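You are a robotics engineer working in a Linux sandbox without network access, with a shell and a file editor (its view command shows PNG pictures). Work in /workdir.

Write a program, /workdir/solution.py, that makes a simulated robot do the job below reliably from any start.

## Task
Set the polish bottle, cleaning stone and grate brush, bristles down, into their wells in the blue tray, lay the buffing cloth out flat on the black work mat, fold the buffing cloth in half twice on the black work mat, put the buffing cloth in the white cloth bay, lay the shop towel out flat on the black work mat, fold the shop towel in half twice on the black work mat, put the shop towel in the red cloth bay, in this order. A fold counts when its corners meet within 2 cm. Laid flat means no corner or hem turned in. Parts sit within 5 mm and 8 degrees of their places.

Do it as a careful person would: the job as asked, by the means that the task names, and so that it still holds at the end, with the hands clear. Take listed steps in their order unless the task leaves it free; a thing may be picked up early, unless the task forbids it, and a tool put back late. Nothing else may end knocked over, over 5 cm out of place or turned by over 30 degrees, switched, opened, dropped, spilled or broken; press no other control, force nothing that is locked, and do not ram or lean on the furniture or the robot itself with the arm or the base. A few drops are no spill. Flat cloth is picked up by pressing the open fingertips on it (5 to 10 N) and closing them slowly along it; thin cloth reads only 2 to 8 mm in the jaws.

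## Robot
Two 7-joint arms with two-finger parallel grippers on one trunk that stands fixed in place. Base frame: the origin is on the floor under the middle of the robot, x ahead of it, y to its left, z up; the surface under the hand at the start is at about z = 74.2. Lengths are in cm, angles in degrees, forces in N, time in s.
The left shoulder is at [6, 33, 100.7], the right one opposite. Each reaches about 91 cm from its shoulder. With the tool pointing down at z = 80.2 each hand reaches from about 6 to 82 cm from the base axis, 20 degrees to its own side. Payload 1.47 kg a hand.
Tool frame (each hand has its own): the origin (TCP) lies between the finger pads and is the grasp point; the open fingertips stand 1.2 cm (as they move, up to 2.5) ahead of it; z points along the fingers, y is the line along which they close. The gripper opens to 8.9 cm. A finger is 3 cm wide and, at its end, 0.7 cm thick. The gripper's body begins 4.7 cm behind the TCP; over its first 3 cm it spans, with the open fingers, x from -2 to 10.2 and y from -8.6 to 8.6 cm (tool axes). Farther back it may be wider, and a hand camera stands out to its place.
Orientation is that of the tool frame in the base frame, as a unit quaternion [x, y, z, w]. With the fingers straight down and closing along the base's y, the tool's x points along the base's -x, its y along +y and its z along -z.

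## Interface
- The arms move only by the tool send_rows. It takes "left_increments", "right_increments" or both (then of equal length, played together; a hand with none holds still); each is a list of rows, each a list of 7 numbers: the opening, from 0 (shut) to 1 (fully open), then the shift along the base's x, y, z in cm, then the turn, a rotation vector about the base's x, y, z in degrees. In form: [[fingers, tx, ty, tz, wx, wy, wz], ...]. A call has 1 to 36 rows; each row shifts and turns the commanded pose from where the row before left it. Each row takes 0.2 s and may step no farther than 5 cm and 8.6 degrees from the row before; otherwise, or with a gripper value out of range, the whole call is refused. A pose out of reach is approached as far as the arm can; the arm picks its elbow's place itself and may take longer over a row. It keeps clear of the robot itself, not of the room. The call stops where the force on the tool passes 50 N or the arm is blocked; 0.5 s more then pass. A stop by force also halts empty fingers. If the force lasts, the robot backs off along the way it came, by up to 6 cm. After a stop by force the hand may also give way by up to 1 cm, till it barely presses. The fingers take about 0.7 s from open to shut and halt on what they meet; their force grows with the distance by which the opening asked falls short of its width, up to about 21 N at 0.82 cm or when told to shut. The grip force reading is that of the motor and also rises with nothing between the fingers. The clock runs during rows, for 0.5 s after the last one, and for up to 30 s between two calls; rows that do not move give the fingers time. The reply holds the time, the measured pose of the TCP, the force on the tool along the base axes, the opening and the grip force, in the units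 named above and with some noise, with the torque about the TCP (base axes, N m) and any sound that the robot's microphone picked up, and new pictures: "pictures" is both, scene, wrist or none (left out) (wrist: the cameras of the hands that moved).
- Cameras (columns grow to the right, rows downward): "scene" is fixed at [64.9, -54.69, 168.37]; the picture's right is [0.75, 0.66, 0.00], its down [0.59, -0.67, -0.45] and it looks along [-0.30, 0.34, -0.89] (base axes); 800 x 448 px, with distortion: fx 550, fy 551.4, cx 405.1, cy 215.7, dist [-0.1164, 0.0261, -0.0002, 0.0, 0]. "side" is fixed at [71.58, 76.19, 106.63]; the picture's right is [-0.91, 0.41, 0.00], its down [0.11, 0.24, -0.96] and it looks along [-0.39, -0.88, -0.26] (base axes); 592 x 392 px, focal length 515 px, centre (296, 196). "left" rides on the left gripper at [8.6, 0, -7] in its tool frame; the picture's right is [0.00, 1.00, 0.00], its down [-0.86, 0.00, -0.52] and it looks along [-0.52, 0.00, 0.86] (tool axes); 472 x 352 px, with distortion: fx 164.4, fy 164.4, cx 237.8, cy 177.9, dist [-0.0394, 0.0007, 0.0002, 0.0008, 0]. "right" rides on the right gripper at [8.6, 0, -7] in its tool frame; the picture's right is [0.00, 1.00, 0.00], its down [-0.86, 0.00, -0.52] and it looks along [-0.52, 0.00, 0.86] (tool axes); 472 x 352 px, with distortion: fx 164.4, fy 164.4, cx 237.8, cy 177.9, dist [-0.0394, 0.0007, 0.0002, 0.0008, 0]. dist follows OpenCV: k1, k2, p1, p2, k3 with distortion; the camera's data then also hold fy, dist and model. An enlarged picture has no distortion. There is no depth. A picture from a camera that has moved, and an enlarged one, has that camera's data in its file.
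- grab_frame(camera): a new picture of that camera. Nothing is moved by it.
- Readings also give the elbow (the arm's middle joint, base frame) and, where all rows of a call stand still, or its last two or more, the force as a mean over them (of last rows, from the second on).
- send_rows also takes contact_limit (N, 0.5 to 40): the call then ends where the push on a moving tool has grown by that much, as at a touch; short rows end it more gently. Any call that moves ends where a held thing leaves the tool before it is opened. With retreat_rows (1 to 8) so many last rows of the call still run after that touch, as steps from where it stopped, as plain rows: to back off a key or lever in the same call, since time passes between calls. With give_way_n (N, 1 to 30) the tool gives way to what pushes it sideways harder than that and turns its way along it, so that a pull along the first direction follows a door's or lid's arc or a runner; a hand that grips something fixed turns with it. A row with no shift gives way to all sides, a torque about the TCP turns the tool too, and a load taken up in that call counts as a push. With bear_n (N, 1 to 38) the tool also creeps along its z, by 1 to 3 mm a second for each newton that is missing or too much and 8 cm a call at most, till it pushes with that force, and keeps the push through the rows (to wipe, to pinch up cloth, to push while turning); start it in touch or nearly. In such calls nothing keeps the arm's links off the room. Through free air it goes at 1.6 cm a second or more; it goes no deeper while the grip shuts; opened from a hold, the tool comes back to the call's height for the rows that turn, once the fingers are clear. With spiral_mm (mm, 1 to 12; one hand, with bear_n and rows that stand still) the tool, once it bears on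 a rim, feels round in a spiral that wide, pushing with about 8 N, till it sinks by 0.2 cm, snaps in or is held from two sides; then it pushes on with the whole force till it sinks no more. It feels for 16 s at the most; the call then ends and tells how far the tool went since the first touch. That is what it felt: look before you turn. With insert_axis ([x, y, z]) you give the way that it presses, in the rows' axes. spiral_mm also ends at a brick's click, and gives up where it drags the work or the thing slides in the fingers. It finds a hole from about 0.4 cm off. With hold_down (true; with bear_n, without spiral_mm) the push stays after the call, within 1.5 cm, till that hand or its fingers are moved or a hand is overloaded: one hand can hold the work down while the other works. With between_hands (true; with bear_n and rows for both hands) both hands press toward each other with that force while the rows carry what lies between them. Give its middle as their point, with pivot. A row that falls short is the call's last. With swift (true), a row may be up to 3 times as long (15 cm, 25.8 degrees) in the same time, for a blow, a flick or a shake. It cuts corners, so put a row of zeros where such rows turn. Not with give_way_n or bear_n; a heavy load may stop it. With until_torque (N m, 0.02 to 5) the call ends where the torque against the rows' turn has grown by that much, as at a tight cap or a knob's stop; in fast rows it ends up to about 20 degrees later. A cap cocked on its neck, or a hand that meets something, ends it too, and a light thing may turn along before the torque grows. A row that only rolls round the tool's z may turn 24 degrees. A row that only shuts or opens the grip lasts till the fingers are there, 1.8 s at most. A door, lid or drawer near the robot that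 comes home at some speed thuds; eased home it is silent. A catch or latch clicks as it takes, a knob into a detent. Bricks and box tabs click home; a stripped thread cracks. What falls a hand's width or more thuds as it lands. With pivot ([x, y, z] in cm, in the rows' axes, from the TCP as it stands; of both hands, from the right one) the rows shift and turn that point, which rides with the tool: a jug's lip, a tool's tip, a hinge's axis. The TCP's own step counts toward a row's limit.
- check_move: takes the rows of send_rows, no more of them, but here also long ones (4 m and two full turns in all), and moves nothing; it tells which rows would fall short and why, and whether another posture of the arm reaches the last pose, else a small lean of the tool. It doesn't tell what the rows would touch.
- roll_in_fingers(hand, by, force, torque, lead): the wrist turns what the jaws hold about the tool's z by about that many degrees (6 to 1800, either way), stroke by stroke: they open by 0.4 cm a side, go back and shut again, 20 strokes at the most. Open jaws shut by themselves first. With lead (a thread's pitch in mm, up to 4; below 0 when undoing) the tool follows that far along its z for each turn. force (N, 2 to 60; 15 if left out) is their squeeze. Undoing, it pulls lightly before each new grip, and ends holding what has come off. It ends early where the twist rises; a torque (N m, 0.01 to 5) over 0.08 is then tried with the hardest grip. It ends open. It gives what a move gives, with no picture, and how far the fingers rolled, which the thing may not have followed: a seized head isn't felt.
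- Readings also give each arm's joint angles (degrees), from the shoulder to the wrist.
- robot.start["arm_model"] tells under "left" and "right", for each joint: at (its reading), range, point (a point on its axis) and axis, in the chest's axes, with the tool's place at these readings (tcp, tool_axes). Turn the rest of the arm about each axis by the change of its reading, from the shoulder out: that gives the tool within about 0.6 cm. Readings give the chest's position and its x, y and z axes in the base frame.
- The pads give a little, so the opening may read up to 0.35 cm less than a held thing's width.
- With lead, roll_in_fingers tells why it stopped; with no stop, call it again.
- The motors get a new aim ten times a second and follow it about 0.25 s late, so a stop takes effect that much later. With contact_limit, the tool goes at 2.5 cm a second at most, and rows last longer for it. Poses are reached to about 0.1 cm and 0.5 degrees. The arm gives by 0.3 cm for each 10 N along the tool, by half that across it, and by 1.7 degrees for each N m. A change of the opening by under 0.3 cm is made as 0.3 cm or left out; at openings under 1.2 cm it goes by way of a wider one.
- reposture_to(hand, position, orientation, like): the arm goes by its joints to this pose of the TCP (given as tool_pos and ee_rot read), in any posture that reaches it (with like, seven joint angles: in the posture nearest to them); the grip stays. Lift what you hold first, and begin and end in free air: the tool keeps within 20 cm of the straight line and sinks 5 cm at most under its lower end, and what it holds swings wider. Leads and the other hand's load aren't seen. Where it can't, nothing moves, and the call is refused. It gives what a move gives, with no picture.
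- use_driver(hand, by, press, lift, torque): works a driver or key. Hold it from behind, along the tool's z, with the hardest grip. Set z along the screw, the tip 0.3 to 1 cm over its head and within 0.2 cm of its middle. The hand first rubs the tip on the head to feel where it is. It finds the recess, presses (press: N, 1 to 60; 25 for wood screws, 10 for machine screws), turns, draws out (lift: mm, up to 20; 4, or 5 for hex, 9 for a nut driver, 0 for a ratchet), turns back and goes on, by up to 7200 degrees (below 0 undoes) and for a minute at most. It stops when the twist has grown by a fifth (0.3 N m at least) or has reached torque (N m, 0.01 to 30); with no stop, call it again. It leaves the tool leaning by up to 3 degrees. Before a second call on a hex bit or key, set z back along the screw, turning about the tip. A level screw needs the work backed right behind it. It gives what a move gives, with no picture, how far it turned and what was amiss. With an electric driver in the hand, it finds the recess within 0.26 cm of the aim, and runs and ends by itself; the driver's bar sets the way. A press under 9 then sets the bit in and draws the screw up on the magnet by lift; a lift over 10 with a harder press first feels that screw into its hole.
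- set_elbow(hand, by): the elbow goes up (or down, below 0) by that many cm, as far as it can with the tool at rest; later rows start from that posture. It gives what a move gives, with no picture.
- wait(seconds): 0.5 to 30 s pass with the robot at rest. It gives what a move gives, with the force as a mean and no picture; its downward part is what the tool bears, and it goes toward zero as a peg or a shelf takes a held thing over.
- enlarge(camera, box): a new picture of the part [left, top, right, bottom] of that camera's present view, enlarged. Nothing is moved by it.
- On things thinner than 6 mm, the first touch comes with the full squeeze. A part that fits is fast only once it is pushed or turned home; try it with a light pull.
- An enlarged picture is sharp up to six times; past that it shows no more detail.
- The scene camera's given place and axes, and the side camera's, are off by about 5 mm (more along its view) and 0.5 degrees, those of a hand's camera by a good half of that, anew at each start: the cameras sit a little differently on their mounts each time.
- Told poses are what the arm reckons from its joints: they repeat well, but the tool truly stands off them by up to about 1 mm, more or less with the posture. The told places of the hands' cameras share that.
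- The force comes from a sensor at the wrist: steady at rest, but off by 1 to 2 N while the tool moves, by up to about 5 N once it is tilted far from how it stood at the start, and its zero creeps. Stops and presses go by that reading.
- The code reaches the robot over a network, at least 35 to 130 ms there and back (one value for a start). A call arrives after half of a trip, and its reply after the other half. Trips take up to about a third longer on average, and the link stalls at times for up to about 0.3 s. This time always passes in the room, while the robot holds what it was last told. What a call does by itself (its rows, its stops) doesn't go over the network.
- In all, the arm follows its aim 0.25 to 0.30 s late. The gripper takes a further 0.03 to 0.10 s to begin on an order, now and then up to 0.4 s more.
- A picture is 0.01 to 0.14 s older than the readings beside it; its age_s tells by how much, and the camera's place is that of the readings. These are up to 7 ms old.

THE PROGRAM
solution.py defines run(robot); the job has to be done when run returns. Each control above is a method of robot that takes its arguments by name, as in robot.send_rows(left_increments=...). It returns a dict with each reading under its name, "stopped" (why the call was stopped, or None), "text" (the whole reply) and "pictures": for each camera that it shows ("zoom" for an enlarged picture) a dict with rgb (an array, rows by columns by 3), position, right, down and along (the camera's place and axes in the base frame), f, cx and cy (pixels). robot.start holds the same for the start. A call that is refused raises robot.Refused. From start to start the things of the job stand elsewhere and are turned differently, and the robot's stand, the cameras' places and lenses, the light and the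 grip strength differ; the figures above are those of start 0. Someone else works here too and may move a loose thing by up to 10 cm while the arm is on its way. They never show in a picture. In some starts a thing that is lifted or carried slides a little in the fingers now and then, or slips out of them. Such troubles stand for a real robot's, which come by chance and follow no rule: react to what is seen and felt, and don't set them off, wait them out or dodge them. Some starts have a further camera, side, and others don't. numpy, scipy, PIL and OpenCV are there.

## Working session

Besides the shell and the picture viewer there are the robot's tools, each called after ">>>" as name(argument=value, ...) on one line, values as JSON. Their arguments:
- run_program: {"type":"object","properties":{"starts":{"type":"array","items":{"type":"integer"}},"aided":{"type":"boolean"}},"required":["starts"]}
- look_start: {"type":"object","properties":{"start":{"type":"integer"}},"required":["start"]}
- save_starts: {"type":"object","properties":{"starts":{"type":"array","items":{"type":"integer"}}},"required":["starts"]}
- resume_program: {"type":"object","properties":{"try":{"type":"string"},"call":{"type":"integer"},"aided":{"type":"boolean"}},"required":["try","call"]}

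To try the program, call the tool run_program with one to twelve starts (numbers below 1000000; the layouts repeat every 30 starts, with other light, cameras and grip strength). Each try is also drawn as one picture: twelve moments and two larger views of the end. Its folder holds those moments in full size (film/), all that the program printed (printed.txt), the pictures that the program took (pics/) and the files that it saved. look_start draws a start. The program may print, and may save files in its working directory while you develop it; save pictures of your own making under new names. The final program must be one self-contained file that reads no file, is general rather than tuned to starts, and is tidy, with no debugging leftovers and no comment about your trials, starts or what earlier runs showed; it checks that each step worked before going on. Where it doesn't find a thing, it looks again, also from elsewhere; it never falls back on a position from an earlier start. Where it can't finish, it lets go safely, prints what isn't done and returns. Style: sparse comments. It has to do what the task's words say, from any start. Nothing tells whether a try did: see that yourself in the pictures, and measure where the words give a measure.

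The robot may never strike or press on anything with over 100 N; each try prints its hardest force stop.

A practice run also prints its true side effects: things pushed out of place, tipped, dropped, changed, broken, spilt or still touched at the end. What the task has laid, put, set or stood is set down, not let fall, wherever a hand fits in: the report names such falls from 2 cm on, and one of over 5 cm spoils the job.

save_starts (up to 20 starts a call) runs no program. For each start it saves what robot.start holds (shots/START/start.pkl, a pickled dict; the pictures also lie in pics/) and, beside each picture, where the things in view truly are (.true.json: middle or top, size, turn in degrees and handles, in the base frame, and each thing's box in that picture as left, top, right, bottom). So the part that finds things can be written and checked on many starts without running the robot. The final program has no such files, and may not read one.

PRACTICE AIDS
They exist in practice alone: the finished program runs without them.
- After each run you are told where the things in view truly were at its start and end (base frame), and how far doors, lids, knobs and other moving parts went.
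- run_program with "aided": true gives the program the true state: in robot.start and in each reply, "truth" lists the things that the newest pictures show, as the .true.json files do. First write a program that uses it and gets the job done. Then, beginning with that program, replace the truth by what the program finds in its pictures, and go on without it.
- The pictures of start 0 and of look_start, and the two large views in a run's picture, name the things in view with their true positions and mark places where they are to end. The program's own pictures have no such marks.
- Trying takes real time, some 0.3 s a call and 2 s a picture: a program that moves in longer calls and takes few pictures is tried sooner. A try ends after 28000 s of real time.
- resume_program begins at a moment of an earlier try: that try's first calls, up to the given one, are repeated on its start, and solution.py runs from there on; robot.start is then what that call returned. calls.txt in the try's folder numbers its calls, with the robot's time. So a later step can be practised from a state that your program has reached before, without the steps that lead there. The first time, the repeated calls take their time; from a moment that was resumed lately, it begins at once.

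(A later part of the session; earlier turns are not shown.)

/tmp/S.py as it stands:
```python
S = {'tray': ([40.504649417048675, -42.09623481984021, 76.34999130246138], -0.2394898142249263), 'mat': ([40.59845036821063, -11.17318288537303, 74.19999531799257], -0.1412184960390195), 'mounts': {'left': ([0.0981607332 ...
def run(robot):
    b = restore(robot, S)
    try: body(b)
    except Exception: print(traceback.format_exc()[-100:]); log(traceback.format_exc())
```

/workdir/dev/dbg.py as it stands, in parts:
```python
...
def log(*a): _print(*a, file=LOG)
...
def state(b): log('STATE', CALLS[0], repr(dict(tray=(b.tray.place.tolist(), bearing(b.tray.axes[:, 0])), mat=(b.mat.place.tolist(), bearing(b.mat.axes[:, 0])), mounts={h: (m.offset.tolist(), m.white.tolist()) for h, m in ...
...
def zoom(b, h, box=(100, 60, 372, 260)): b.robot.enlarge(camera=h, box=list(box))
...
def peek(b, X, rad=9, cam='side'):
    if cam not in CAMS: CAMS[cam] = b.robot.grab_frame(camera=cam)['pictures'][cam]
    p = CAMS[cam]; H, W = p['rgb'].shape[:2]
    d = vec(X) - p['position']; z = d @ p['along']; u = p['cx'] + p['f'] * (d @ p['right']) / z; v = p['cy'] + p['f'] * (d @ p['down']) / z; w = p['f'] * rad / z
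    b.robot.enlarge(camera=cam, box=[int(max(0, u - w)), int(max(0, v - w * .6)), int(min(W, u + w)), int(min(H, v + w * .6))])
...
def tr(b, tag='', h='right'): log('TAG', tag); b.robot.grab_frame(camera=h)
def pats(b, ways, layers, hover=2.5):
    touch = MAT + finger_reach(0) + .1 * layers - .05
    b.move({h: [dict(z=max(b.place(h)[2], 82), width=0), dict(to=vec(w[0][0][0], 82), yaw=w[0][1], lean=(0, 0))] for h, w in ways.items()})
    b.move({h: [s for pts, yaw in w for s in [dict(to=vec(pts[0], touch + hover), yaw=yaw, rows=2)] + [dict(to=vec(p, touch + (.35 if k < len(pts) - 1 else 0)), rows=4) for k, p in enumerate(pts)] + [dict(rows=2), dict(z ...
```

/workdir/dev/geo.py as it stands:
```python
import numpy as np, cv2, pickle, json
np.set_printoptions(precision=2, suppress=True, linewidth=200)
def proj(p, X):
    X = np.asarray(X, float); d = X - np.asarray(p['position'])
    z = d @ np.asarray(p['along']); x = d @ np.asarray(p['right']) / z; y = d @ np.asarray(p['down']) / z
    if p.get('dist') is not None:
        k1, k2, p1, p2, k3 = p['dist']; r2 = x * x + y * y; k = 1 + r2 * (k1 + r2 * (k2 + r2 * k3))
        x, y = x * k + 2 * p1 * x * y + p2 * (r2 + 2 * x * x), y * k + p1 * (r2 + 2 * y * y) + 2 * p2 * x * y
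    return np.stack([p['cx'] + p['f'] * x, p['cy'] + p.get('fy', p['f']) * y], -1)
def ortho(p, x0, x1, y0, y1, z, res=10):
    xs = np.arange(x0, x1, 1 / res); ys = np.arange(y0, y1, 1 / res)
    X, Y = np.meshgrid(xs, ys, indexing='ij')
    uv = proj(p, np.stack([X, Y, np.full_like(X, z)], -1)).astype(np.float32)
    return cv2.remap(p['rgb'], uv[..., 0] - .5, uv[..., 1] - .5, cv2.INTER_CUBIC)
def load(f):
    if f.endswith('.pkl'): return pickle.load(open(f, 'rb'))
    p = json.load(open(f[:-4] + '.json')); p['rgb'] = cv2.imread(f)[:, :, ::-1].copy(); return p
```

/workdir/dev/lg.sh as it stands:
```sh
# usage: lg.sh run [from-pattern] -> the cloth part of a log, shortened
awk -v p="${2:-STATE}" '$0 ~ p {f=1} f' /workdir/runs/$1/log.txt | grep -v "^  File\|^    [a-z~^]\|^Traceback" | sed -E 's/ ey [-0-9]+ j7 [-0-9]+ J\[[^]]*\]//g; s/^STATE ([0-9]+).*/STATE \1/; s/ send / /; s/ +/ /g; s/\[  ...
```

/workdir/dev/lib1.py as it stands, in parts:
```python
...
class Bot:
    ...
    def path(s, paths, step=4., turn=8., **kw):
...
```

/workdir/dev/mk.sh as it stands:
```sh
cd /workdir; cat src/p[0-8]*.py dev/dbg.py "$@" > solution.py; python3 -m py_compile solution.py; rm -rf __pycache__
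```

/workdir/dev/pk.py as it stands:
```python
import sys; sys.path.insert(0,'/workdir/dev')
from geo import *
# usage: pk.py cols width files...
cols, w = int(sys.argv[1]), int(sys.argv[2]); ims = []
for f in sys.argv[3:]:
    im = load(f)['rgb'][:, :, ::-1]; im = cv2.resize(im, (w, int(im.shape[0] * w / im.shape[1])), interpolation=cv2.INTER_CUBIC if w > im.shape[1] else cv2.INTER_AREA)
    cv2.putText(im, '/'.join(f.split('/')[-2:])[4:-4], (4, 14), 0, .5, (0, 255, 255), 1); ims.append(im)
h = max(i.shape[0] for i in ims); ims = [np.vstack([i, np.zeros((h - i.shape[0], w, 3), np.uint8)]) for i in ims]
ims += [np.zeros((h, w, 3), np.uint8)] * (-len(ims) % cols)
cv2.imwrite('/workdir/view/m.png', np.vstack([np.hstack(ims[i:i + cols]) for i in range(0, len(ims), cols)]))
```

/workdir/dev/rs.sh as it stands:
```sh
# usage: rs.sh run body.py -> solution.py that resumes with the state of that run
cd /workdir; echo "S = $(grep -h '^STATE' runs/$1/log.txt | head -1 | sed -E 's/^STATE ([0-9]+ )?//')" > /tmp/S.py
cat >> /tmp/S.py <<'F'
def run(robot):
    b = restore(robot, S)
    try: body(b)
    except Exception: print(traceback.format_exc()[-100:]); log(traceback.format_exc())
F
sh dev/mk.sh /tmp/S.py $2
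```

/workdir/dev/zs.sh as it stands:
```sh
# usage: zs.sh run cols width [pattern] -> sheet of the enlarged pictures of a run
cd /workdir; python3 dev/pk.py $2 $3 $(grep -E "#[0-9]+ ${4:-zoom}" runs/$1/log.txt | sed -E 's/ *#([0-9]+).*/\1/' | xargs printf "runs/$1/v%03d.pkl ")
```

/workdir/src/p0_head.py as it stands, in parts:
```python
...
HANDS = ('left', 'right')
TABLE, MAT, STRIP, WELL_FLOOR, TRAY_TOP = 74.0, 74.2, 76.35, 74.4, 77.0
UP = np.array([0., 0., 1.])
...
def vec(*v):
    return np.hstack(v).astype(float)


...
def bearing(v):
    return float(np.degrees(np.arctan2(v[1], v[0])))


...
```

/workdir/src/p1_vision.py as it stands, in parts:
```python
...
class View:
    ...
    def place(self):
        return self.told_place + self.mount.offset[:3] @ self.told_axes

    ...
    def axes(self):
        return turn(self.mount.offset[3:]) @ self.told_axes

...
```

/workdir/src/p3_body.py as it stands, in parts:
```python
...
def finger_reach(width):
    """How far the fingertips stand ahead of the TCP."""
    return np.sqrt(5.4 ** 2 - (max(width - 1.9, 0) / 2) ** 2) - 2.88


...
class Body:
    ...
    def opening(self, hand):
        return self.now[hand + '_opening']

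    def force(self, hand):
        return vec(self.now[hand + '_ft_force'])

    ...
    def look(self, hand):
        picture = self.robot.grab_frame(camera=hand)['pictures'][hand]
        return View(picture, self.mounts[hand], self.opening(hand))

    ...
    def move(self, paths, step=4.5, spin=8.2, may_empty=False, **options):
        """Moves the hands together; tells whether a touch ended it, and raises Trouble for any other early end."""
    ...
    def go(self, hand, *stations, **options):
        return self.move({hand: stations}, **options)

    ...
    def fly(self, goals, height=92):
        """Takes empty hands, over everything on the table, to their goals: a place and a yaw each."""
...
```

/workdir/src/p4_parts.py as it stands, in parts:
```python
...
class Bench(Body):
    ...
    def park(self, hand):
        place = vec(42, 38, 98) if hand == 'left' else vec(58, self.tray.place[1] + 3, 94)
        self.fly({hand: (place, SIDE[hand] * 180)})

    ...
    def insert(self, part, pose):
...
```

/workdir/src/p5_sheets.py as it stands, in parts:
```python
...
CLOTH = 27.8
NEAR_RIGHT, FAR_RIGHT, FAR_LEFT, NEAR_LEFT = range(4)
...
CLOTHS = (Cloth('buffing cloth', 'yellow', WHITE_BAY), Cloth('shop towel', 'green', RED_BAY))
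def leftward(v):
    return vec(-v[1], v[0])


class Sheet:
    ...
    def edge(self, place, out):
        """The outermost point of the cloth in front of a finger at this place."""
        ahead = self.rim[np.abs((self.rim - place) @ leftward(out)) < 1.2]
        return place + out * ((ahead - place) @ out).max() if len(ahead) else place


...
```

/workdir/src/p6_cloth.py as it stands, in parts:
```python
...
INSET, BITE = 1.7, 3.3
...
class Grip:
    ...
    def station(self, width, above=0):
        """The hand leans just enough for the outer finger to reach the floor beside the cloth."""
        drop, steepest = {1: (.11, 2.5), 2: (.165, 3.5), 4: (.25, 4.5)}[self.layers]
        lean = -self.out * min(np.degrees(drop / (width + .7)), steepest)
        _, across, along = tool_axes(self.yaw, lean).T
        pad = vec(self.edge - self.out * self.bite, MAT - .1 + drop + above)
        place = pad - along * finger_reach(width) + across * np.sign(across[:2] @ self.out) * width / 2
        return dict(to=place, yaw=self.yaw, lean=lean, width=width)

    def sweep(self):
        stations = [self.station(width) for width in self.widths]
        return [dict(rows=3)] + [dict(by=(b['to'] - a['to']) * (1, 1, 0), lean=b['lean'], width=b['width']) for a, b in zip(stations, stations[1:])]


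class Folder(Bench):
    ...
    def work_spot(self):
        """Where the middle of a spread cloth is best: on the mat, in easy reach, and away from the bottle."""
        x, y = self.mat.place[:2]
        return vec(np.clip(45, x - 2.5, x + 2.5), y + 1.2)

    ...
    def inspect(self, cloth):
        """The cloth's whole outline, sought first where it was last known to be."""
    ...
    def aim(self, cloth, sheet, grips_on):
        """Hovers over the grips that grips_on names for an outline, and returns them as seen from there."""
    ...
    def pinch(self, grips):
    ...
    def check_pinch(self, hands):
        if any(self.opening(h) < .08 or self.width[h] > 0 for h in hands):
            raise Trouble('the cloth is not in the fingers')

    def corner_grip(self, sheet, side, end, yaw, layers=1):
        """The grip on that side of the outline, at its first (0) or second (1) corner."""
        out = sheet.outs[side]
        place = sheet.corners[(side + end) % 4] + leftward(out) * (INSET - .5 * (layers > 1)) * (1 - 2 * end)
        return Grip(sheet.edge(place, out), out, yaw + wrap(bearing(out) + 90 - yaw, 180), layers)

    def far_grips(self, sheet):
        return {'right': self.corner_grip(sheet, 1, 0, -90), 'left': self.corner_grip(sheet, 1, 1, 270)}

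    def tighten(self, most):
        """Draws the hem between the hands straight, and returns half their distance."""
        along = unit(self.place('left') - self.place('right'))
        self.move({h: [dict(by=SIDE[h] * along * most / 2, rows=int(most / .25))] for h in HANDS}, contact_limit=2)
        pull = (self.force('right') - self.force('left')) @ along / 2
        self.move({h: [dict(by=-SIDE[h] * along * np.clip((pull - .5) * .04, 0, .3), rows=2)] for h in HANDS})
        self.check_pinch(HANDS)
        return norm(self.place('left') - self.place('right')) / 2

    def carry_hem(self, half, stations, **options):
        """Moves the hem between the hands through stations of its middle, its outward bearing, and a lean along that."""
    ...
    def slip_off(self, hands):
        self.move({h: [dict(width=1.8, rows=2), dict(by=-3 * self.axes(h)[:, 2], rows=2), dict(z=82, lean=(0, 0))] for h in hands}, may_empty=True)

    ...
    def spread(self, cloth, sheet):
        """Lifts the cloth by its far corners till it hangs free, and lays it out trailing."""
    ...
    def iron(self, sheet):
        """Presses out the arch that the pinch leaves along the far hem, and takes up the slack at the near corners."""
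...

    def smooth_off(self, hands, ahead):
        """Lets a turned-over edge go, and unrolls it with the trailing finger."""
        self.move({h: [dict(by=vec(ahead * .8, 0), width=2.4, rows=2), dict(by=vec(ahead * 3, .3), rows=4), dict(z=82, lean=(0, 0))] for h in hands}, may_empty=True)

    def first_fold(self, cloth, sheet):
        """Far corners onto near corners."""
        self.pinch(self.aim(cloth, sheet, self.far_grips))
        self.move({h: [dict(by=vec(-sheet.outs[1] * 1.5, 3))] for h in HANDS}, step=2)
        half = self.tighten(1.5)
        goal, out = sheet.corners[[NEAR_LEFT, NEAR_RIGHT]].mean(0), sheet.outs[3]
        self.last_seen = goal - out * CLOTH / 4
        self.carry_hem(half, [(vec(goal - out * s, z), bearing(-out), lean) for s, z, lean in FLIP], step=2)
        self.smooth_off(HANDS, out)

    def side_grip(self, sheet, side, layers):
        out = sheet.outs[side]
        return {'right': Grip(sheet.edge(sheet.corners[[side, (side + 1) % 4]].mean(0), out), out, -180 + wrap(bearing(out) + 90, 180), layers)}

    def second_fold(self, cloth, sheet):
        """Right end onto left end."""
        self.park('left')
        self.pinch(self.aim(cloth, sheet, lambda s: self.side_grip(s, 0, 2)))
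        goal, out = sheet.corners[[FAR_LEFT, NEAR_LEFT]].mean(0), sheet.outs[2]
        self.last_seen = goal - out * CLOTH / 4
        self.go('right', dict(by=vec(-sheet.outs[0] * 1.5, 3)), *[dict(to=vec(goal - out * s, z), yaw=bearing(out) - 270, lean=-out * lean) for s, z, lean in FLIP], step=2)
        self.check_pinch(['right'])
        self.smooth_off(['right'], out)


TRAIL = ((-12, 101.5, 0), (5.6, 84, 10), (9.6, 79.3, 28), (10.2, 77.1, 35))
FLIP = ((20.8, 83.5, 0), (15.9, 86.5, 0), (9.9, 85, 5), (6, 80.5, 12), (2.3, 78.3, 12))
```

>>> resume_program(try="runs/062_start0", call=145, aided=true)

```text
start 0: the program ran to its end; ended at 311 s after 39 calls; force stops 0; side effects: none; picture: runs/063_start0/film.png
truly, at the start (base frame, cm): polish bottle middle [46.0, -0.5, 80.1], turned 168.0 degrees; cleaning stone middle [33.0, -6.5, 76.3], turned -17.0 degrees; grate brush middle [51.1, -21.3, 76.1], turned -60.0 degrees; buffing cloth middle [29.9, 26.3, 74.5], its own corners [[19.6, 39.8, 74.1], [20.8, 13.5, 74.1], [39.4, 12.4, 74.1], [40.0, 38.9, 74.1]], 64% lying open; black work mat top [40.6, -11.1, 74.2], turned -90.0 degrees; white cloth bay top [31.6, -45.3, 74.3], turned -90.0 degrees; shop towel middle [59.6, 26.7, 74.9], its own corners [[54.1, 40.9, 74.1], [45.8, 15.9, 74.2], [67.5, 12.9, 74.1], [72.2, 38.2, 74.1]], 61% lying open; red cloth bay top [49.6, -45.3, 74.3], turned -90.0 degrees; care kit tray middle [40.6, -42.1, 75.5], turned -90.0 degrees
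truly, at the end (base frame, cm): polish bottle middle [27.8, -32.5, 80.3], turned 168.0 degrees; cleaning stone middle [36.6, -32.5, 76.5], turned -90.0 degrees; grate brush middle [50.1, -32.5, 76.3], turned -90.0 degrees; buffing cloth middle [34.4, -4.4, 74.6], its own corners [[27.8, 4.8, 74.3], [25.4, -10.6, 74.3], [30.1, 4.4, 74.7], [29.0, 4.5, 75.3]], 33% lying open; black work mat top [40.6, -11.1, 74.2], turned -90.0 degrees; white cloth bay top [31.6, -45.3, 74.3], turned -90.0 degrees; shop towel middle [59.6, 26.7, 74.9], its own corners [[54.1, 40.9, 74.1], [45.8, 15.9, 74.2], [67.5, 12.9, 74.1], [72.2, 38.2, 74.1]], 61% lying open; red cloth bay top [49.6, -45.3, 74.3], turned -90.0 degrees; care kit tray middle [40.6, -42.1, 75.5], turned -90.0 degrees
```

```bash
cd /workdir && sh dev/lg.sh 063_start0 STATE 190 | grep "true\|TAG\|STATE\|-> insp\|PRINT\|Trouble"; sh dev/zs.sh 063_start0 2 560
```

```text
STATE 0
 true [[27.6,4.7,74.4],[28.1,-23.2,74.3],[28.6,-22.9,75.8],[29.1,4.7,75.7]] d [27.9 1.6 27.6 2. 27.7 28. ] open 0.5 top 75.8
 -> inspect [area 366 corners [[28.0,-23.0],[40.8,-23.9],[41.3,3.9],[27.6,4.6]] sides [12.91 27.85 13.7 27.6 ] gaps [0.2 0.44 0.51 0.23]]
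TAG crease pressed
 true [[27.8,4.9,74.3],[28.3,-23.2,74.3],[30.0,-22.8,75.7],[30.7,4.6,75.7]] d [28.1 2.2 27.4 3.2 27.8 27.9] open 0.49 top 75.8
 true [[27.9,4.9,74.3],[28.3,-23.2,74.3],[28.9,-22.8,75.5],[29.2,4.6,75.4]] d [28.1 1.4 27.4 1.7 27.7 27.8] open 0.5 top 75.8
 -> inspect [area 364 corners [[28.4,-23.0],[42.3,-23.1],[41.7,3.3],[27.9,4.8]] sides [13.86 26.43 13.89 27.74] gaps [0.15 0.47 0.35 0.28]]
STATE 16
 true [[27.8,4.9,74.3],[26.4,-12.0,74.3],[29.5,4.6,74.9],[28.9,4.6,75.1]] d [17. 16.9 0.6 1.4 1.8 16.8] open 0.32 top 77.3
 -> inspect [area 226 corners [[24.8,-16.1],[42.2,-9.8],[41.7,3.3],[28.0,4.7]] sides [18.51 13.15 13.74 21.03] gaps [2.5 1.28 0.46 0.27]]
STATE 31
 true [[27.8,4.8,74.3],[25.4,-10.6,74.3],[30.1,4.4,74.7],[29.0,4.5,75.3]] d [15.6 15.7 1.3 1.6 2.4 15.6] open 0.33 top 76.5
 -> inspect [area 230 corners [[26.1,-16.8],[41.8,-10.3],[41.7,3.4],[27.9,4.7]] sides [16.97 13.7 13.9 21.64] gaps [3.33 0.84 0.55 0.37]]
STATE 38
```

View /workdir/view/m.png

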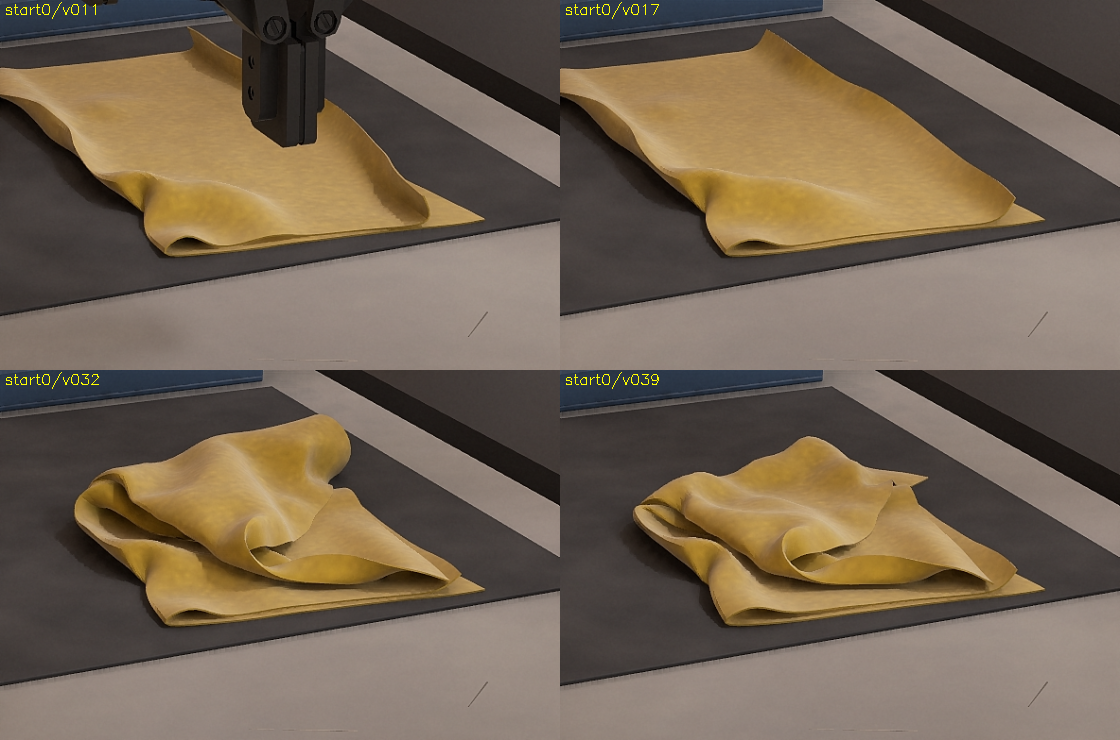

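```bash
cd /workdir && sh dev/lg.sh 063_start0 second_fold 150 | grep -v look | head -16; grep -h "op 0\.[1-9]" runs/0[345]*/log.txt | grep -o "op 0\.[0-9]* gf [12][0-9]" | cut -c1-7 | sort | uniq -c
```

```text
second_fold (buffing cloth [area 364 corners [[28.4,-23.0],[42.3,-23.1],[41.7,3.3],[27.9,4.8]] sides [13.86 26.43 13.89 27.74] gaps [0.15 0.47 0.35 0.
 #18 t271.4 l [41.94 38.05 97.91] F[0.1,-0.4,0.1] op 0.0 gf 16.8 
 #19 t273.0 repo {'hand': 'left','position': [41.94,38.05,97.91],'orientation': [1.0,0.002,0.0,-0.001],'like': [7.998377885642667,np.float64(-22.60873
aim (buffing cloth [area 364 corners [[28.4,-23.0],[42.3,-23.1],[41.7,3.3],[27.9,4.8]] sides [13.86 26.43 13.89 27.74] gaps [0.15 0.47 0.35 0.28]] )
 #20 t275.8 r [35.26 -21.62 85.99] F[-0.1,-0.2,0.7] op 0.0 gf 16.6 
 -> aim {right:[[35.26 -22.79] yaw -180]}
pinch ({right:[[35.26 -22.79] yaw -180]})
 #22 t277.1 r [35.26 -21.83 77.33] F[0.1,0.1,1.2] op 4.61 gf 0.0 
 #23 t278.3 r [35.25 -21.84 76.77] F[-0.3,0.0,0.8] op 4.61 gf 0.1 
 #24 t281.3 {'bear_n': 6} r [35.31 -19.97 76.8 ] F[-6.3,-6.6,23.4] op 0.64 gf 1.7 
 #25 t282.3 r [35.26 -19.92 76.84] F[-0.3,-0.1,1.5] op 0.61 gf 0.1 
 #26 t283.3 r [35.25 -19.92 76.85] F[-0.1,0.2,0.8] op 0.19 gf 20.8 
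 #27 t288.3 r [34.65 1.59 78.28] F[-0.3,-0.2,0.0] op 0.19 gf 21.3 
 #28 t290.5 r [35.04 5.44 82.07] F[-0.5,0.2,0.6] op 2.37 gf 0.1 
inspect (buffing cloth)
 #29 t294.7 l [39.98 9.18 93.95] F[0.0,-0.1,0.1] op 0.0 gf 16.7 r [40. -14.86 93.91] F[-0.4,0.1,0.9] op 2.37 gf 0.0 
      1 op 0.0 
      3 op 0.16
     46 op 0.19
     13 op 0.2 
     13 op 0.21
      6 op 0.26
      5 op 0.28
      6 op 0.32
      1 op 0.38
      1 op 0.52
```

```bash
cd /workdir && python3 - <<'E'
import sys; sys.path.insert(0,'dev')
from geo import *
ims=[]
for f in ('runs/062_start0/v026.pkl','runs/063_start0/v021.pkl'):
    im=load(f)['rgb'][60:260,100:372,::-1]; ims.append(cv2.resize(im,None,fx=2.2,fy=2.2,interpolation=cv2.INTER_CUBIC))
cv2.imwrite('view/m.png',np.hstack(ims))
E
```

```text
(no output)
```

View /workdir/view/m.png

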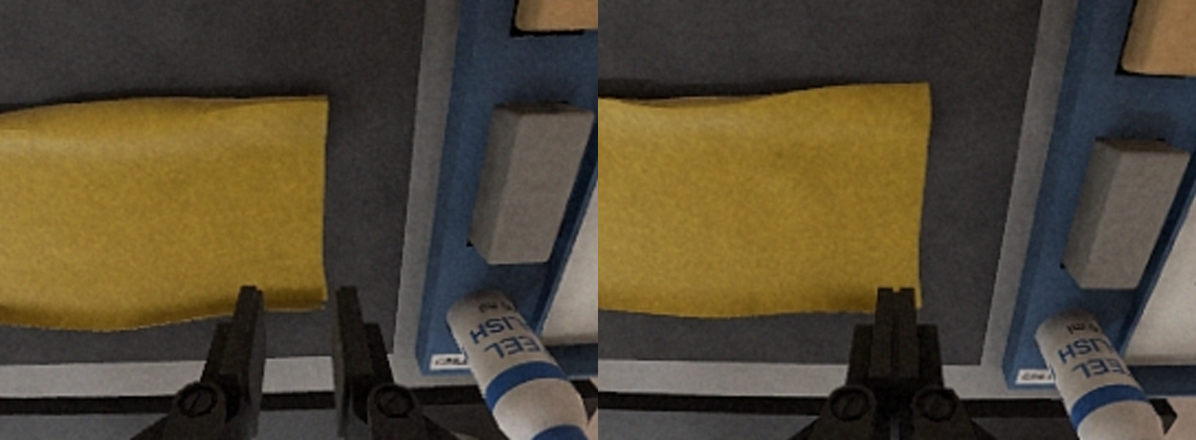

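```bash
cd /workdir && cat > dev/x6.py <<'E'
def slow_pinch(b, g, h='right'):
    b.fly({h: (vec(g.station(4)['to'][:2], 84), g.yaw)}, 84)
    b.go(h, *[g.station(g.widths[0], above) for above in (4, .8)])
    b.go(h, dict(g.station(g.widths[0], .25), rows=2), dict(rows=1)); T0 = vec(b.now[h + '_wrist_torque'])
    S = g.sweep()
    for part in (S[:1], S[1:4], S[4:7], S[7:]):
        b.go(h, *part, bear_n=6); log('TAG', b.force(h), (vec(b.now[h + '_wrist_torque']) - T0) * 100, b.place(h)); zoom(b, h, (190, 130, 286, 215))
    b.go(h, dict(by=-.22 * b.axes(h)[:, 2], rows=2)); b.go(h, dict(width=0)); log('TAG shut', b.opening(h), b.now[h + '_gripper_force'])
    b.go(h, dict(by=UP * 2)); zoom(b, h, (170, 130, 306, 250)); b.go(h, dict(by=-UP * 1.5)); b.slip_off([h])
def body(b):
    cloth = CLOTHS[0]; b.last_seen = vec(35, -9); sheet = b.inspect(cloth); b.park('left')
    for side, y in ((0, -180), (2, -180)):
        slow_pinch(b, b.side_grip(sheet, side, 2)['right'])
E
sh dev/rs.sh 055_start0 dev/x6.py; echo ok
```

```text
ok
```

>>> resume_program(try="runs/062_start0", call=145, aided=true)

```text
start 0: the program ran to its end; ended at 278 s after 39 calls; force stops 0; side effects: none; picture: runs/064_start0/film.png
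truly, at the start (base frame, cm): polish bottle middle [46.0, -0.5, 80.1], turned 168.0 degrees; cleaning stone middle [33.0, -6.5, 76.3], turned -17.0 degrees; grate brush middle [51.1, -21.3, 76.1], turned -60.0 degrees; buffing cloth middle [29.9, 26.3, 74.5], its own corners [[19.6, 39.8, 74.1], [20.8, 13.5, 74.1], [39.4, 12.4, 74.1], [40.0, 38.9, 74.1]], 64% lying open; black work mat top [40.6, -11.1, 74.2], turned -90.0 degrees; white cloth bay top [31.6, -45.3, 74.3], turned -90.0 degrees; shop towel middle [59.6, 26.7, 74.9], its own corners [[54.1, 40.9, 74.1], [45.8, 15.9, 74.2], [67.5, 12.9, 74.1], [72.2, 38.2, 74.1]], 61% lying open; red cloth bay top [49.6, -45.3, 74.3], turned -90.0 degrees; care kit tray middle [40.6, -42.1, 75.5], turned -90.0 degrees
truly, at the end (base frame, cm): polish bottle middle [27.8, -32.5, 80.3], turned 168.0 degrees; cleaning stone middle [36.6, -32.5, 76.5], turned -90.0 degrees; grate brush middle [50.1, -32.5, 76.3], turned -90.0 degrees; buffing cloth middle [34.2, -9.3, 74.6], its own corners [[29.4, 4.6, 74.3], [29.9, -23.2, 74.3], [28.0, -22.3, 75.8], [29.9, 4.8, 75.9]], 48% lying open; black work mat top [40.6, -11.1, 74.2], turned -90.0 degrees; white cloth bay top [31.6, -45.3, 74.3], turned -90.0 degrees; shop towel middle [59.6, 26.7, 74.9], its own corners [[54.1, 40.9, 74.1], [45.8, 15.9, 74.2], [67.5, 12.9, 74.1], [72.2, 38.2, 74.1]], 61% lying open; red cloth bay top [49.6, -45.3, 74.3], turned -90.0 degrees; care kit tray middle [40.6, -42.1, 75.5], turned -90.0 degrees; polish carton middle [80.2, 34.1, 80.5], turned -88.0 degrees; gas valve middle [46.2, 76.1, 77.1], turned -90.0 degrees
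```

```bash
cd /workdir && sh dev/lg.sh 064_start0 STATE 190 | grep "TAG\|PRINT\|Trouble"; sh dev/zs.sh 064_start0 5 280
```

```text
TAG [-3.2 -0.9 9. ] [-19. 3. -6.] [34.52 -22.19 76.57]
TAG [-0.2 -3.7 5.2] [-16. 2. 4.] [34.6 -21.66 76.73]
TAG [0.7 -2.8 4.4] [-8. 1. 1.] [34.6 -21.04 76.78]
TAG [-6.5 -4.7 28. ] [-20. -1. -11.] [34.61 -20.33 76.78]
TAG shut 0.26 20.6
TAG [-1.1 -1.3 5.5] [0. 7. 1.] [34.36 3.05 76.57]
TAG [1.9 12.9 2.1] [13. -7. -19.] [34.34 3.28 76.69]
TAG [-0.2 2.8 6.5] [10. 12. -1.] [34.31 2.22 76.78]
TAG [0.7 3. 5.1] [0. -2. 0.] [34.25 1.43 76.76]
TAG shut 0.29 21.2
```

View /workdir/view/m.png

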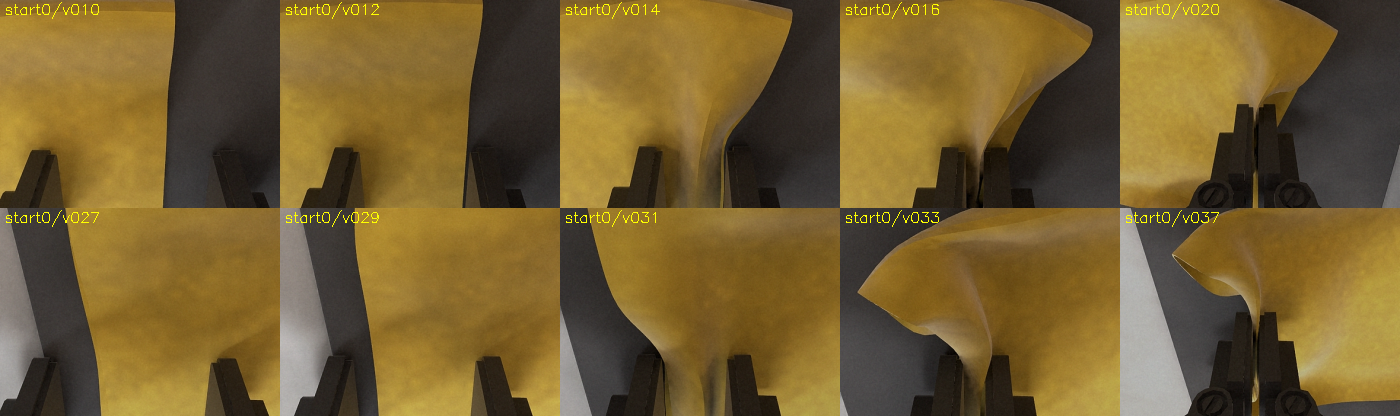

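```bash
cd /workdir && python3 - <<'E'
s=open('src/p6_cloth.py').read()
a=s.index('    def smooth_off'); b=s.index('    def first_fold')
s=s[:a]+'''    def smooth_off(self, hands, ahead, layers):
        """Lets a turned-over edge go, and strokes it flat with the trailing finger."""
        low = MAT + finger_reach(2.4) + .25 + .1 * layers
        self.move({h: [dict(by=vec(ahead * .8, 0), width=2.4, rows=2), dict(by=vec(ahead * 1.6, 0), z=low + .5, lean=(0, 0), rows=3),
                       dict(by=vec(ahead * 1, 0), z=low, rows=2), dict(by=vec(ahead * 2, 0), rows=3), dict(z=82)] for h in hands}, may_empty=True)

'''+s[b:]
s=s.replace("self.smooth_off(HANDS, out)","self.smooth_off(HANDS, out, 2)")
a=s.index('    def side_grip'); b=s.index('TRAIL = ')
s=s[:a]+'''    def second_fold(self, cloth, sheet):
        """Right end onto left end."""
        self.park('left')
        self.pinch(self.aim(cloth, sheet, lambda s: {'right': self.corner_grip(s, 0, 0, -180, 2, END_INSET)}))
        out = sheet.outs[2]
        goal = sheet.corners[NEAR_LEFT] - leftward(out) * (END_INSET - .5)
        self.last_seen = sheet.centre + out * CLOTH / 4
        self.go('right', dict(by=vec(-sheet.outs[0] * 1.5, 3)), *[dict(to=vec(goal - out * s, z), yaw=bearing(out) - 270, lean=-out * lean) for s, z, lean in FLIP], step=2)
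        self.check_pinch(['right'])
        self.smooth_off(['right'], out, 5)


END_INSET = 4.5
'''+s[b:]
s=s.replace("def corner_grip(self, sheet, side, end, yaw, layers=1):","def corner_grip(self, sheet, side, end, yaw, layers=1, inset=INSET):")
s=s.replace("leftward(out) * (INSET - .5 * (layers > 1)) * (1 - 2 * end)","leftward(out) * inset * (1 - 2 * end)")
s=s.replace("2: (.165, 3.5)","2: (.19, 6)")
open('src/p6_cloth.py','w').write(s)
E
cat > dev/x4.py <<'E'
def body(b):
    cloth = CLOTHS[0]; sheet = b.inspect(cloth); X = vec(35, 0, 75)
    b.first_fold(cloth, sheet); sheet = b.inspect(cloth); state(b); peek(b, X, 12)
    b.second_fold(cloth, sheet); sheet = b.inspect(cloth); state(b); peek(b, X, 12)
    C = sheet.corners
    b.park('left'); pats(b, {'right': [([C[1] - 2.5 * (sheet.outs[0] + sheet.outs[1])], -180)]}, 10, 4.5)
    sheet = b.inspect(cloth); state(b); peek(b, X, 12)
E
sh dev/rs.sh 055_start0 dev/x4.py; echo ok
```

```text
ok
```

>>> resume_program(try="runs/060_start0", call=125, aided=true)

```text
start 0: the program ran to its end; ended at 274 s after 43 calls; force stops 0; side effects: none; picture: runs/065_start0/film.png
truly, at the start (base frame, cm): polish bottle middle [46.0, -0.5, 80.1], turned 168.0 degrees; cleaning stone middle [33.0, -6.5, 76.3], turned -17.0 degrees; grate brush middle [51.1, -21.3, 76.1], turned -60.0 degrees; buffing cloth middle [29.9, 26.3, 74.5], its own corners [[19.6, 39.8, 74.1], [20.8, 13.5, 74.1], [39.4, 12.4, 74.1], [40.0, 38.9, 74.1]], 64% lying open; black work mat top [40.6, -11.1, 74.2], turned -90.0 degrees; white cloth bay top [31.6, -45.3, 74.3], turned -90.0 degrees; shop towel middle [59.6, 26.7, 74.9], its own corners [[54.1, 40.9, 74.1], [45.8, 15.9, 74.2], [67.5, 12.9, 74.1], [72.2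, 38.2, 74.1]], 61% lying open; red cloth bay top [49.6, -45.3, 74.3], turned -90.0 degrees; care kit tray middle [40.6, -42.1, 75.5], turned -90.0 degrees
truly, at the end (base frame, cm): polish bottle middle [27.8, -32.5, 80.3], turned 168.0 degrees; cleaning stone middle [36.6, -32.5, 76.5], turned -90.0 degrees; grate brush middle [50.1, -32.5, 76.3], turned -90.0 degrees; buffing cloth middle [33.9, -2.3, 74.8], its own corners [[27.5, 4.7, 74.3], [28.7, 3.9, 76.0], [29.6, 5.2, 74.7], [28.0, 4.7, 75.4]], 26% lying open; black work mat top [40.6, -11.1, 74.2], turned -90.0 degrees; white cloth bay top [31.6, -45.3, 74.3], turned -90.0 degrees; shop towel middle [59.6, 26.7, 74.9], its own corners [[54.1, 40.9, 74.1], [45.8, 15.9, 74.2], [67.5, 12.9, 74.1], [72.2, 38.2, 74.1]], 61% lying open; red cloth bay top [49.6, -45.3, 74.3], turned -90.0 degrees; care kit tray middle [40.6, -42.1, 75.5], turned -90.0 degrees
```

```bash
cd /workdir && sh dev/lg.sh 065_start0 STATE 150 | grep "true\|TAG\|STATE\|-> insp\|PRINT\|Trouble\|bear_n\|op 0.[23]"; sh dev/zs.sh 065_start0 3 480
```

```text
STATE 0
 true [[27.5,4.6,74.3],[27.7,-23.1,74.3],[55.7,-23.7,74.3],[55.3,3.9,74.3]] d [27.7 28. 27.6 27.8 40. 38.6] open 0.99 top 74.7
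 -> inspect [area 733 corners [[27.8,-22.9],[55.4,-23.9],[55.4,3.5],[27.6,4.4]] sides [27.62 27.41 27.76 27.36] gaps [0.14 0.36 0.37 0.17]]
 #9 t220.8 {'bear_n': 6} l [52.66 1.84 76.78] F[2.1,-0.4,3.1] op 0.35 gf 0.1 r [52.92 -22.09 76.73] F[1.9,0.3,3.9] op 0.61 gf 0.2 
 true [[27.5,4.7,74.3],[28.0,-23.1,74.3],[27.6,-22.9,75.6],[28.3,4.7,75.5]] d [27.8 1.4 27.6 1.4 27.6 27.8] open 0.51 top 75.8
 -> inspect [area 374 corners [[27.0,-23.1],[40.8,-24.0],[41.3,3.9],[27.6,4.6]] sides [13.87 27.91 13.7 27.64] gaps [0.15 0.43 0.53 0.25]]
STATE 19
 #28 t248.7 {'bear_n': 6} r [31.38 -20.27 76.75] F[-0.5,-1.5,3.1] op 0.67 gf 0.8 
 #30 t250.7 r [31.36 -20.29 76.86] F[-0.5,0.4,0.5] op 0.38 gf 21.1 
 #31 t254.9 r [31.44 1.93 78.23] F[-0.3,-1.0,0.5] op 0.38 gf 21.0 
 true [[27.5,4.7,74.3],[28.7,3.9,75.9],[29.6,5.2,74.7],[28.0,4.7,75.4]] d [2.2 2. 1.8 1.2 2.2 1.2] open 0.26 top 76.9
 -> inspect [area 176 corners [[25.7,-8.3],[41.1,-9.6],[41.2,3.9],[27.6,4.8]] sides [15.49 13.42 13.57 13.22] gaps [0.75 0.67 0.66 0.51]]
STATE 35
 true [[27.5,4.7,74.3],[28.7,3.9,76.0],[29.6,5.2,74.7],[28.0,4.7,75.4]] d [2.2 2. 1.8 1.2 2.2 1.2] open 0.26 top 76.9
 -> inspect [area 178 corners [[25.7,-8.4],[41.1,-9.6],[41.1,3.8],[27.6,4.7]] sides [15.48 13.44 13.56 13.22] gaps [0.78 0.66 0.56 0.47]]
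STATE 42
```

View /workdir/view/m.png

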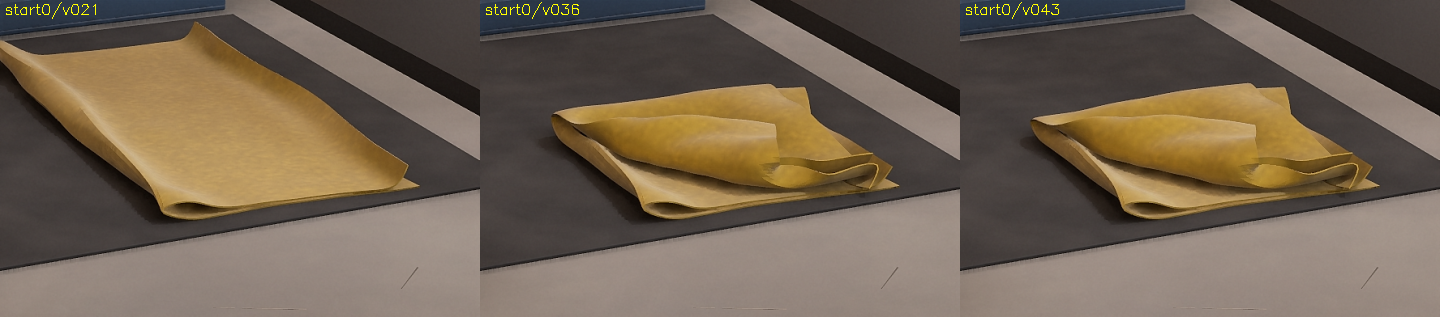

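```bash
cd /workdir && python3 - <<'E'
s=open('src/p6_cloth.py').read()
a=s.index('    def far_grips'); b=s.index('    def tighten')
s=s[:a]+'''    def far_grips(self, sheet):
        inset = sheet.sides[1] / 2 - HALF_SPAN
        return {'right': self.corner_grip(sheet, 1, 0, -90, 1, inset), 'left': self.corner_grip(sheet, 1, 1, 270, 1, inset)}

'''+s[b:]
s=s.replace("END_INSET = 4.5","END_INSET, HALF_SPAN = 6, 8.4")
open('src/p6_cloth.py','w').write(s)
E
cat > dev/x7.py <<'E'
def body(b):
    cloth = CLOTHS[0]; b.last_seen = b.mat.place[:2] + (0, 34); sheet = b.inspect(cloth); X = vec(50, -2, 75)
    b.spread(cloth, sheet); sheet = b.inspect(cloth); state(b); peek(b, X, 14)
    b.iron(sheet); sheet = b.inspect(cloth); state(b); peek(b, X, 14); X = vec(35, 0, 75)
    b.first_fold(cloth, sheet); sheet = b.inspect(cloth); state(b); peek(b, X, 12)
    b.second_fold(cloth, sheet); sheet = b.inspect(cloth); state(b); peek(b, X, 12)
E
sh dev/rs.sh 055_start0 dev/x7.py; cat > dev/q.sh <<'E'
# usage: q.sh run [cols width] -> the gist of a cloth log and its zoom sheet
sh /workdir/dev/lg.sh $1 STATE 150 | grep "true\|TAG\|STATE\|-> insp\|PRINT\|Trouble\|Error\|op 0.[1-9].* gf [12][0-9]" | awk '/^ #/{if(p)next; p=1; $0=$0; gsub(/F\[[^]]*\]/,"")} !/^ #/{p=0} {print}'; [ -n "$2" ] && sh /workdir/dev/zs.sh $1 $2 $3; true
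E
```

```text
(no output)
```

>>> resume_program(try="runs/055_start0", call=84, aided=true)

```text
start 0: the program ran to its end; ended at 260 s after 66 calls; force stops 0; side effects: none; picture: runs/066_start0/film.png
truly, at the start (base frame, cm): polish bottle middle [46.0, -0.5, 80.1], turned 168.0 degrees; cleaning stone middle [33.0, -6.5, 76.3], turned -17.0 degrees; grate brush middle [51.1, -21.3, 76.1], turned -60.0 degrees; buffing cloth middle [29.9, 26.3, 74.5], its own corners [[19.6, 39.8, 74.1], [20.8, 13.5, 74.1], [39.4, 12.4, 74.1], [40.0, 38.9, 74.1]], 64% lying open; black work mat top [40.6, -11.1, 74.2], turned -90.0 degrees; white cloth bay top [31.6, -45.3, 74.3], turned -90.0 degrees; shop towel middle [59.6, 26.7, 74.9], its own corners [[54.1, 40.9, 74.1], [45.8, 15.9, 74.2], [67.5, 12.9, 74.1], [72.2, 38.2, 74.1]], 61% lying open; red cloth bay top [49.6, -45.3, 74.3], turned -90.0 degrees; care kit tray middle [40.6, -42.1, 75.5], turned -90.0 degrees
truly, at the end (base frame, cm): polish bottle middle [27.8, -32.5, 80.3], turned 168.0 degrees; cleaning stone middle [36.6, -32.5, 76.5], turned -90.0 degrees; grate brush middle [50.1, -32.5, 76.3], turned -90.0 degrees; buffing cloth middle [34.7, -2.3, 74.8], its own corners [[29.1, 4.6, 74.3], [29.3, 2.3, 75.8], [28.4, 5.8, 75.4], [28.1, 4.5, 74.5]], 27% lying open; black work mat top [40.6, -11.1, 74.2], turned -90.0 degrees; white cloth bay top [31.6, -45.3, 74.3], turned -90.0 degrees; shop towel middle [59.6, 26.7, 74.9], its own corners [[54.1, 40.9, 74.1], [45.8, 15.9, 74.2], [67.5, 12.9, 74.1], [72.2, 38.2, 74.1]], 61% lying open; red cloth bay top [49.6, -45.3, 74.3], turned -90.0 degrees; care kit tray middle [40.6, -42.1, 75.5], turned -90.0 degrees
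```

```bash
cd /workdir && sh dev/q.sh 066_start0 2 560
```

```text
STATE 0
 true [[19.6,39.8,74.1],[20.8,13.5,74.1],[39.4,12.4,74.1],[40.0,38.9,74.1]] d [26.3 18.6 26.5 20.4 33.8 31.8] open 0.64 top 76.7
 -> inspect [area 449 corners [[21.2,13.2],[39.0,12.6],[39.7,38.9],[19.9,40.5]] sides [17.81 26.28 19.81 27.41] gaps [0.74 0.27 0.2 0.85]]
 #10 t169.8 l [36.44 34.25 76.59]  op 0.19 gf 20.8 r [36.35 17.57 76.48]  op 0.19 gf 20.6 
 true [[29.6,4.2,74.3],[29.7,-23.2,74.3],[57.4,-23.2,74.3],[57.1,3.6,74.3]] d [27.4 27.7 26.8 27.5 39. 38.3] open 0.96 top 75.5
 -> inspect [area 698 corners [[29.9,-23.0],[56.9,-24.0],[56.6,3.6],[29.7,4.1]] sides [27.01 27.61 26.87 27.15] gaps [0.12 0.45 0.28 0.18]]
STATE 19
 true [[28.7,4.5,74.3],[28.6,-23.4,74.3],[56.7,-23.2,74.3],[56.9,3.5,74.3]] d [27.9 28.1 26.7 28.2 39.4 39. ] open 0.99 top 75.5
 -> inspect [area 724 corners [[28.7,-23.2],[56.3,-24.0],[56.6,3.3],[28.8,4.3]] sides [27.59 27.33 27.8 27.5 ] gaps [0.21 0.71 0.22 0.16]]
STATE 33
 #42 t217.4 l [54.14 -1.7 76.75]  op 0.19 gf 21.0 r [52.61 -18.59 76.71]  op 0.19 gf 20.9 
 true [[29.1,4.6,74.4],[28.7,-23.4,74.3],[26.9,-22.8,74.9],[28.6,4.4,75.5]] d [28. 2. 27.3 1.2 27.5 27.8] open 0.53 top 75.7
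 -> inspect [area 392 corners [[26.7,-23.0],[41.0,-24.3],[42.0,3.5],[28.0,4.6]] sides [14.33 27.84 13.99 27.57] gaps [0.21 0.27 0.47 0.64]]
STATE 50
 #60 t248.8 r [32.64 -20.72 76.94]  op 0.26 gf 21.0 
 true [[29.1,4.6,74.3],[29.3,2.3,75.8],[28.4,5.8,75.4],[28.1,4.5,74.5]] d [2.8 3.6 1.6 1. 1.8 2.8] open 0.27 top 77.4
 -> inspect [area 180 corners [[26.1,-8.5],[42.2,-9.1],[42.0,3.4],[28.2,4.7]] sides [16.19 12.48 13.87 13.38] gaps [0.7 0.65 0.6 0.27]]
STATE 65
```

View /workdir/view/m.png

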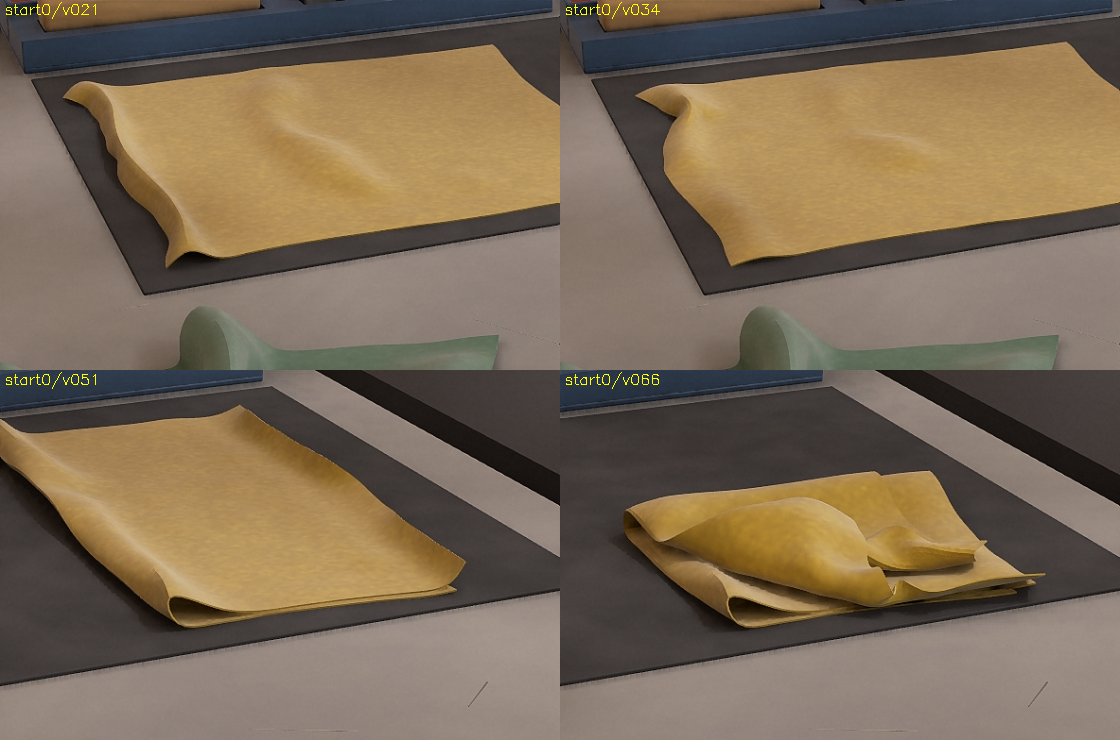

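```bash
cd /workdir && python3 - <<'E'
s=open('src/p6_cloth.py').read()
a=s.index('    def far_grips'); b=s.index('    def tighten')
s=s[:a]+'''    def far_grips(self, sheet):
        return {'right': self.corner_grip(sheet, 1, 0, -90), 'left': self.corner_grip(sheet, 1, 1, 270)}

'''+s[b:]
open('src/p6_cloth.py','w').write(s)
E
cat > dev/x8.py <<'E'
def body(b):
    cloth = CLOTHS[0]; sheet = b.inspect(cloth); X = vec(46, 0, 75)
    b.pinch(b.aim(cloth, sheet, b.far_grips))
    b.move({h: [dict(by=vec(-sheet.outs[1] * 1.5, 3))] for h in HANDS}, step=2)
    half = b.tighten(1.5); f = vec(51, b.work_spot()[1]); b.last_seen = f - (7, 0)
    P = lambda L: [(vec(f - (s, 0), z), 0, lean) for s, z, lean in L]
    b.carry_hem(half, P([(12, 90, 0), (8, 103, 0), (-3.7, 104, 0)]), step=3)
    b.carry_hem(half, P([(1.3, 101.5, 0), (15.9, 86.8, 0)]), step=2); tr(b, 'turn'); b.look('left'); peek(b, X + (0, 0, 4), 16)
    b.carry_hem(half, P([(10.5, 85, 5), (6, 81, 22), (3.9, 77.3, 35)]), step=2); tr(b, 'down')
    b.slip_off(HANDS); sheet = b.inspect(cloth); state(b); peek(b, X, 12)
    out = sheet.outs[1]
    def hm(m): e = sheet.edge(sheet.corners[1] + (sheet.corners[2] - sheet.corners[1]) * m, out); return [e - out * 1.4]
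    pats(b, {'right': [(hm(m), -90) for m in (.065, .34)], 'left': [(hm(m), 270) for m in (.66, .935)]}, 2)
    sheet = b.inspect(cloth); state(b); peek(b, X, 12)
E
sh dev/rs.sh 055_start0 dev/x8.py
```

```text
(no output)
```

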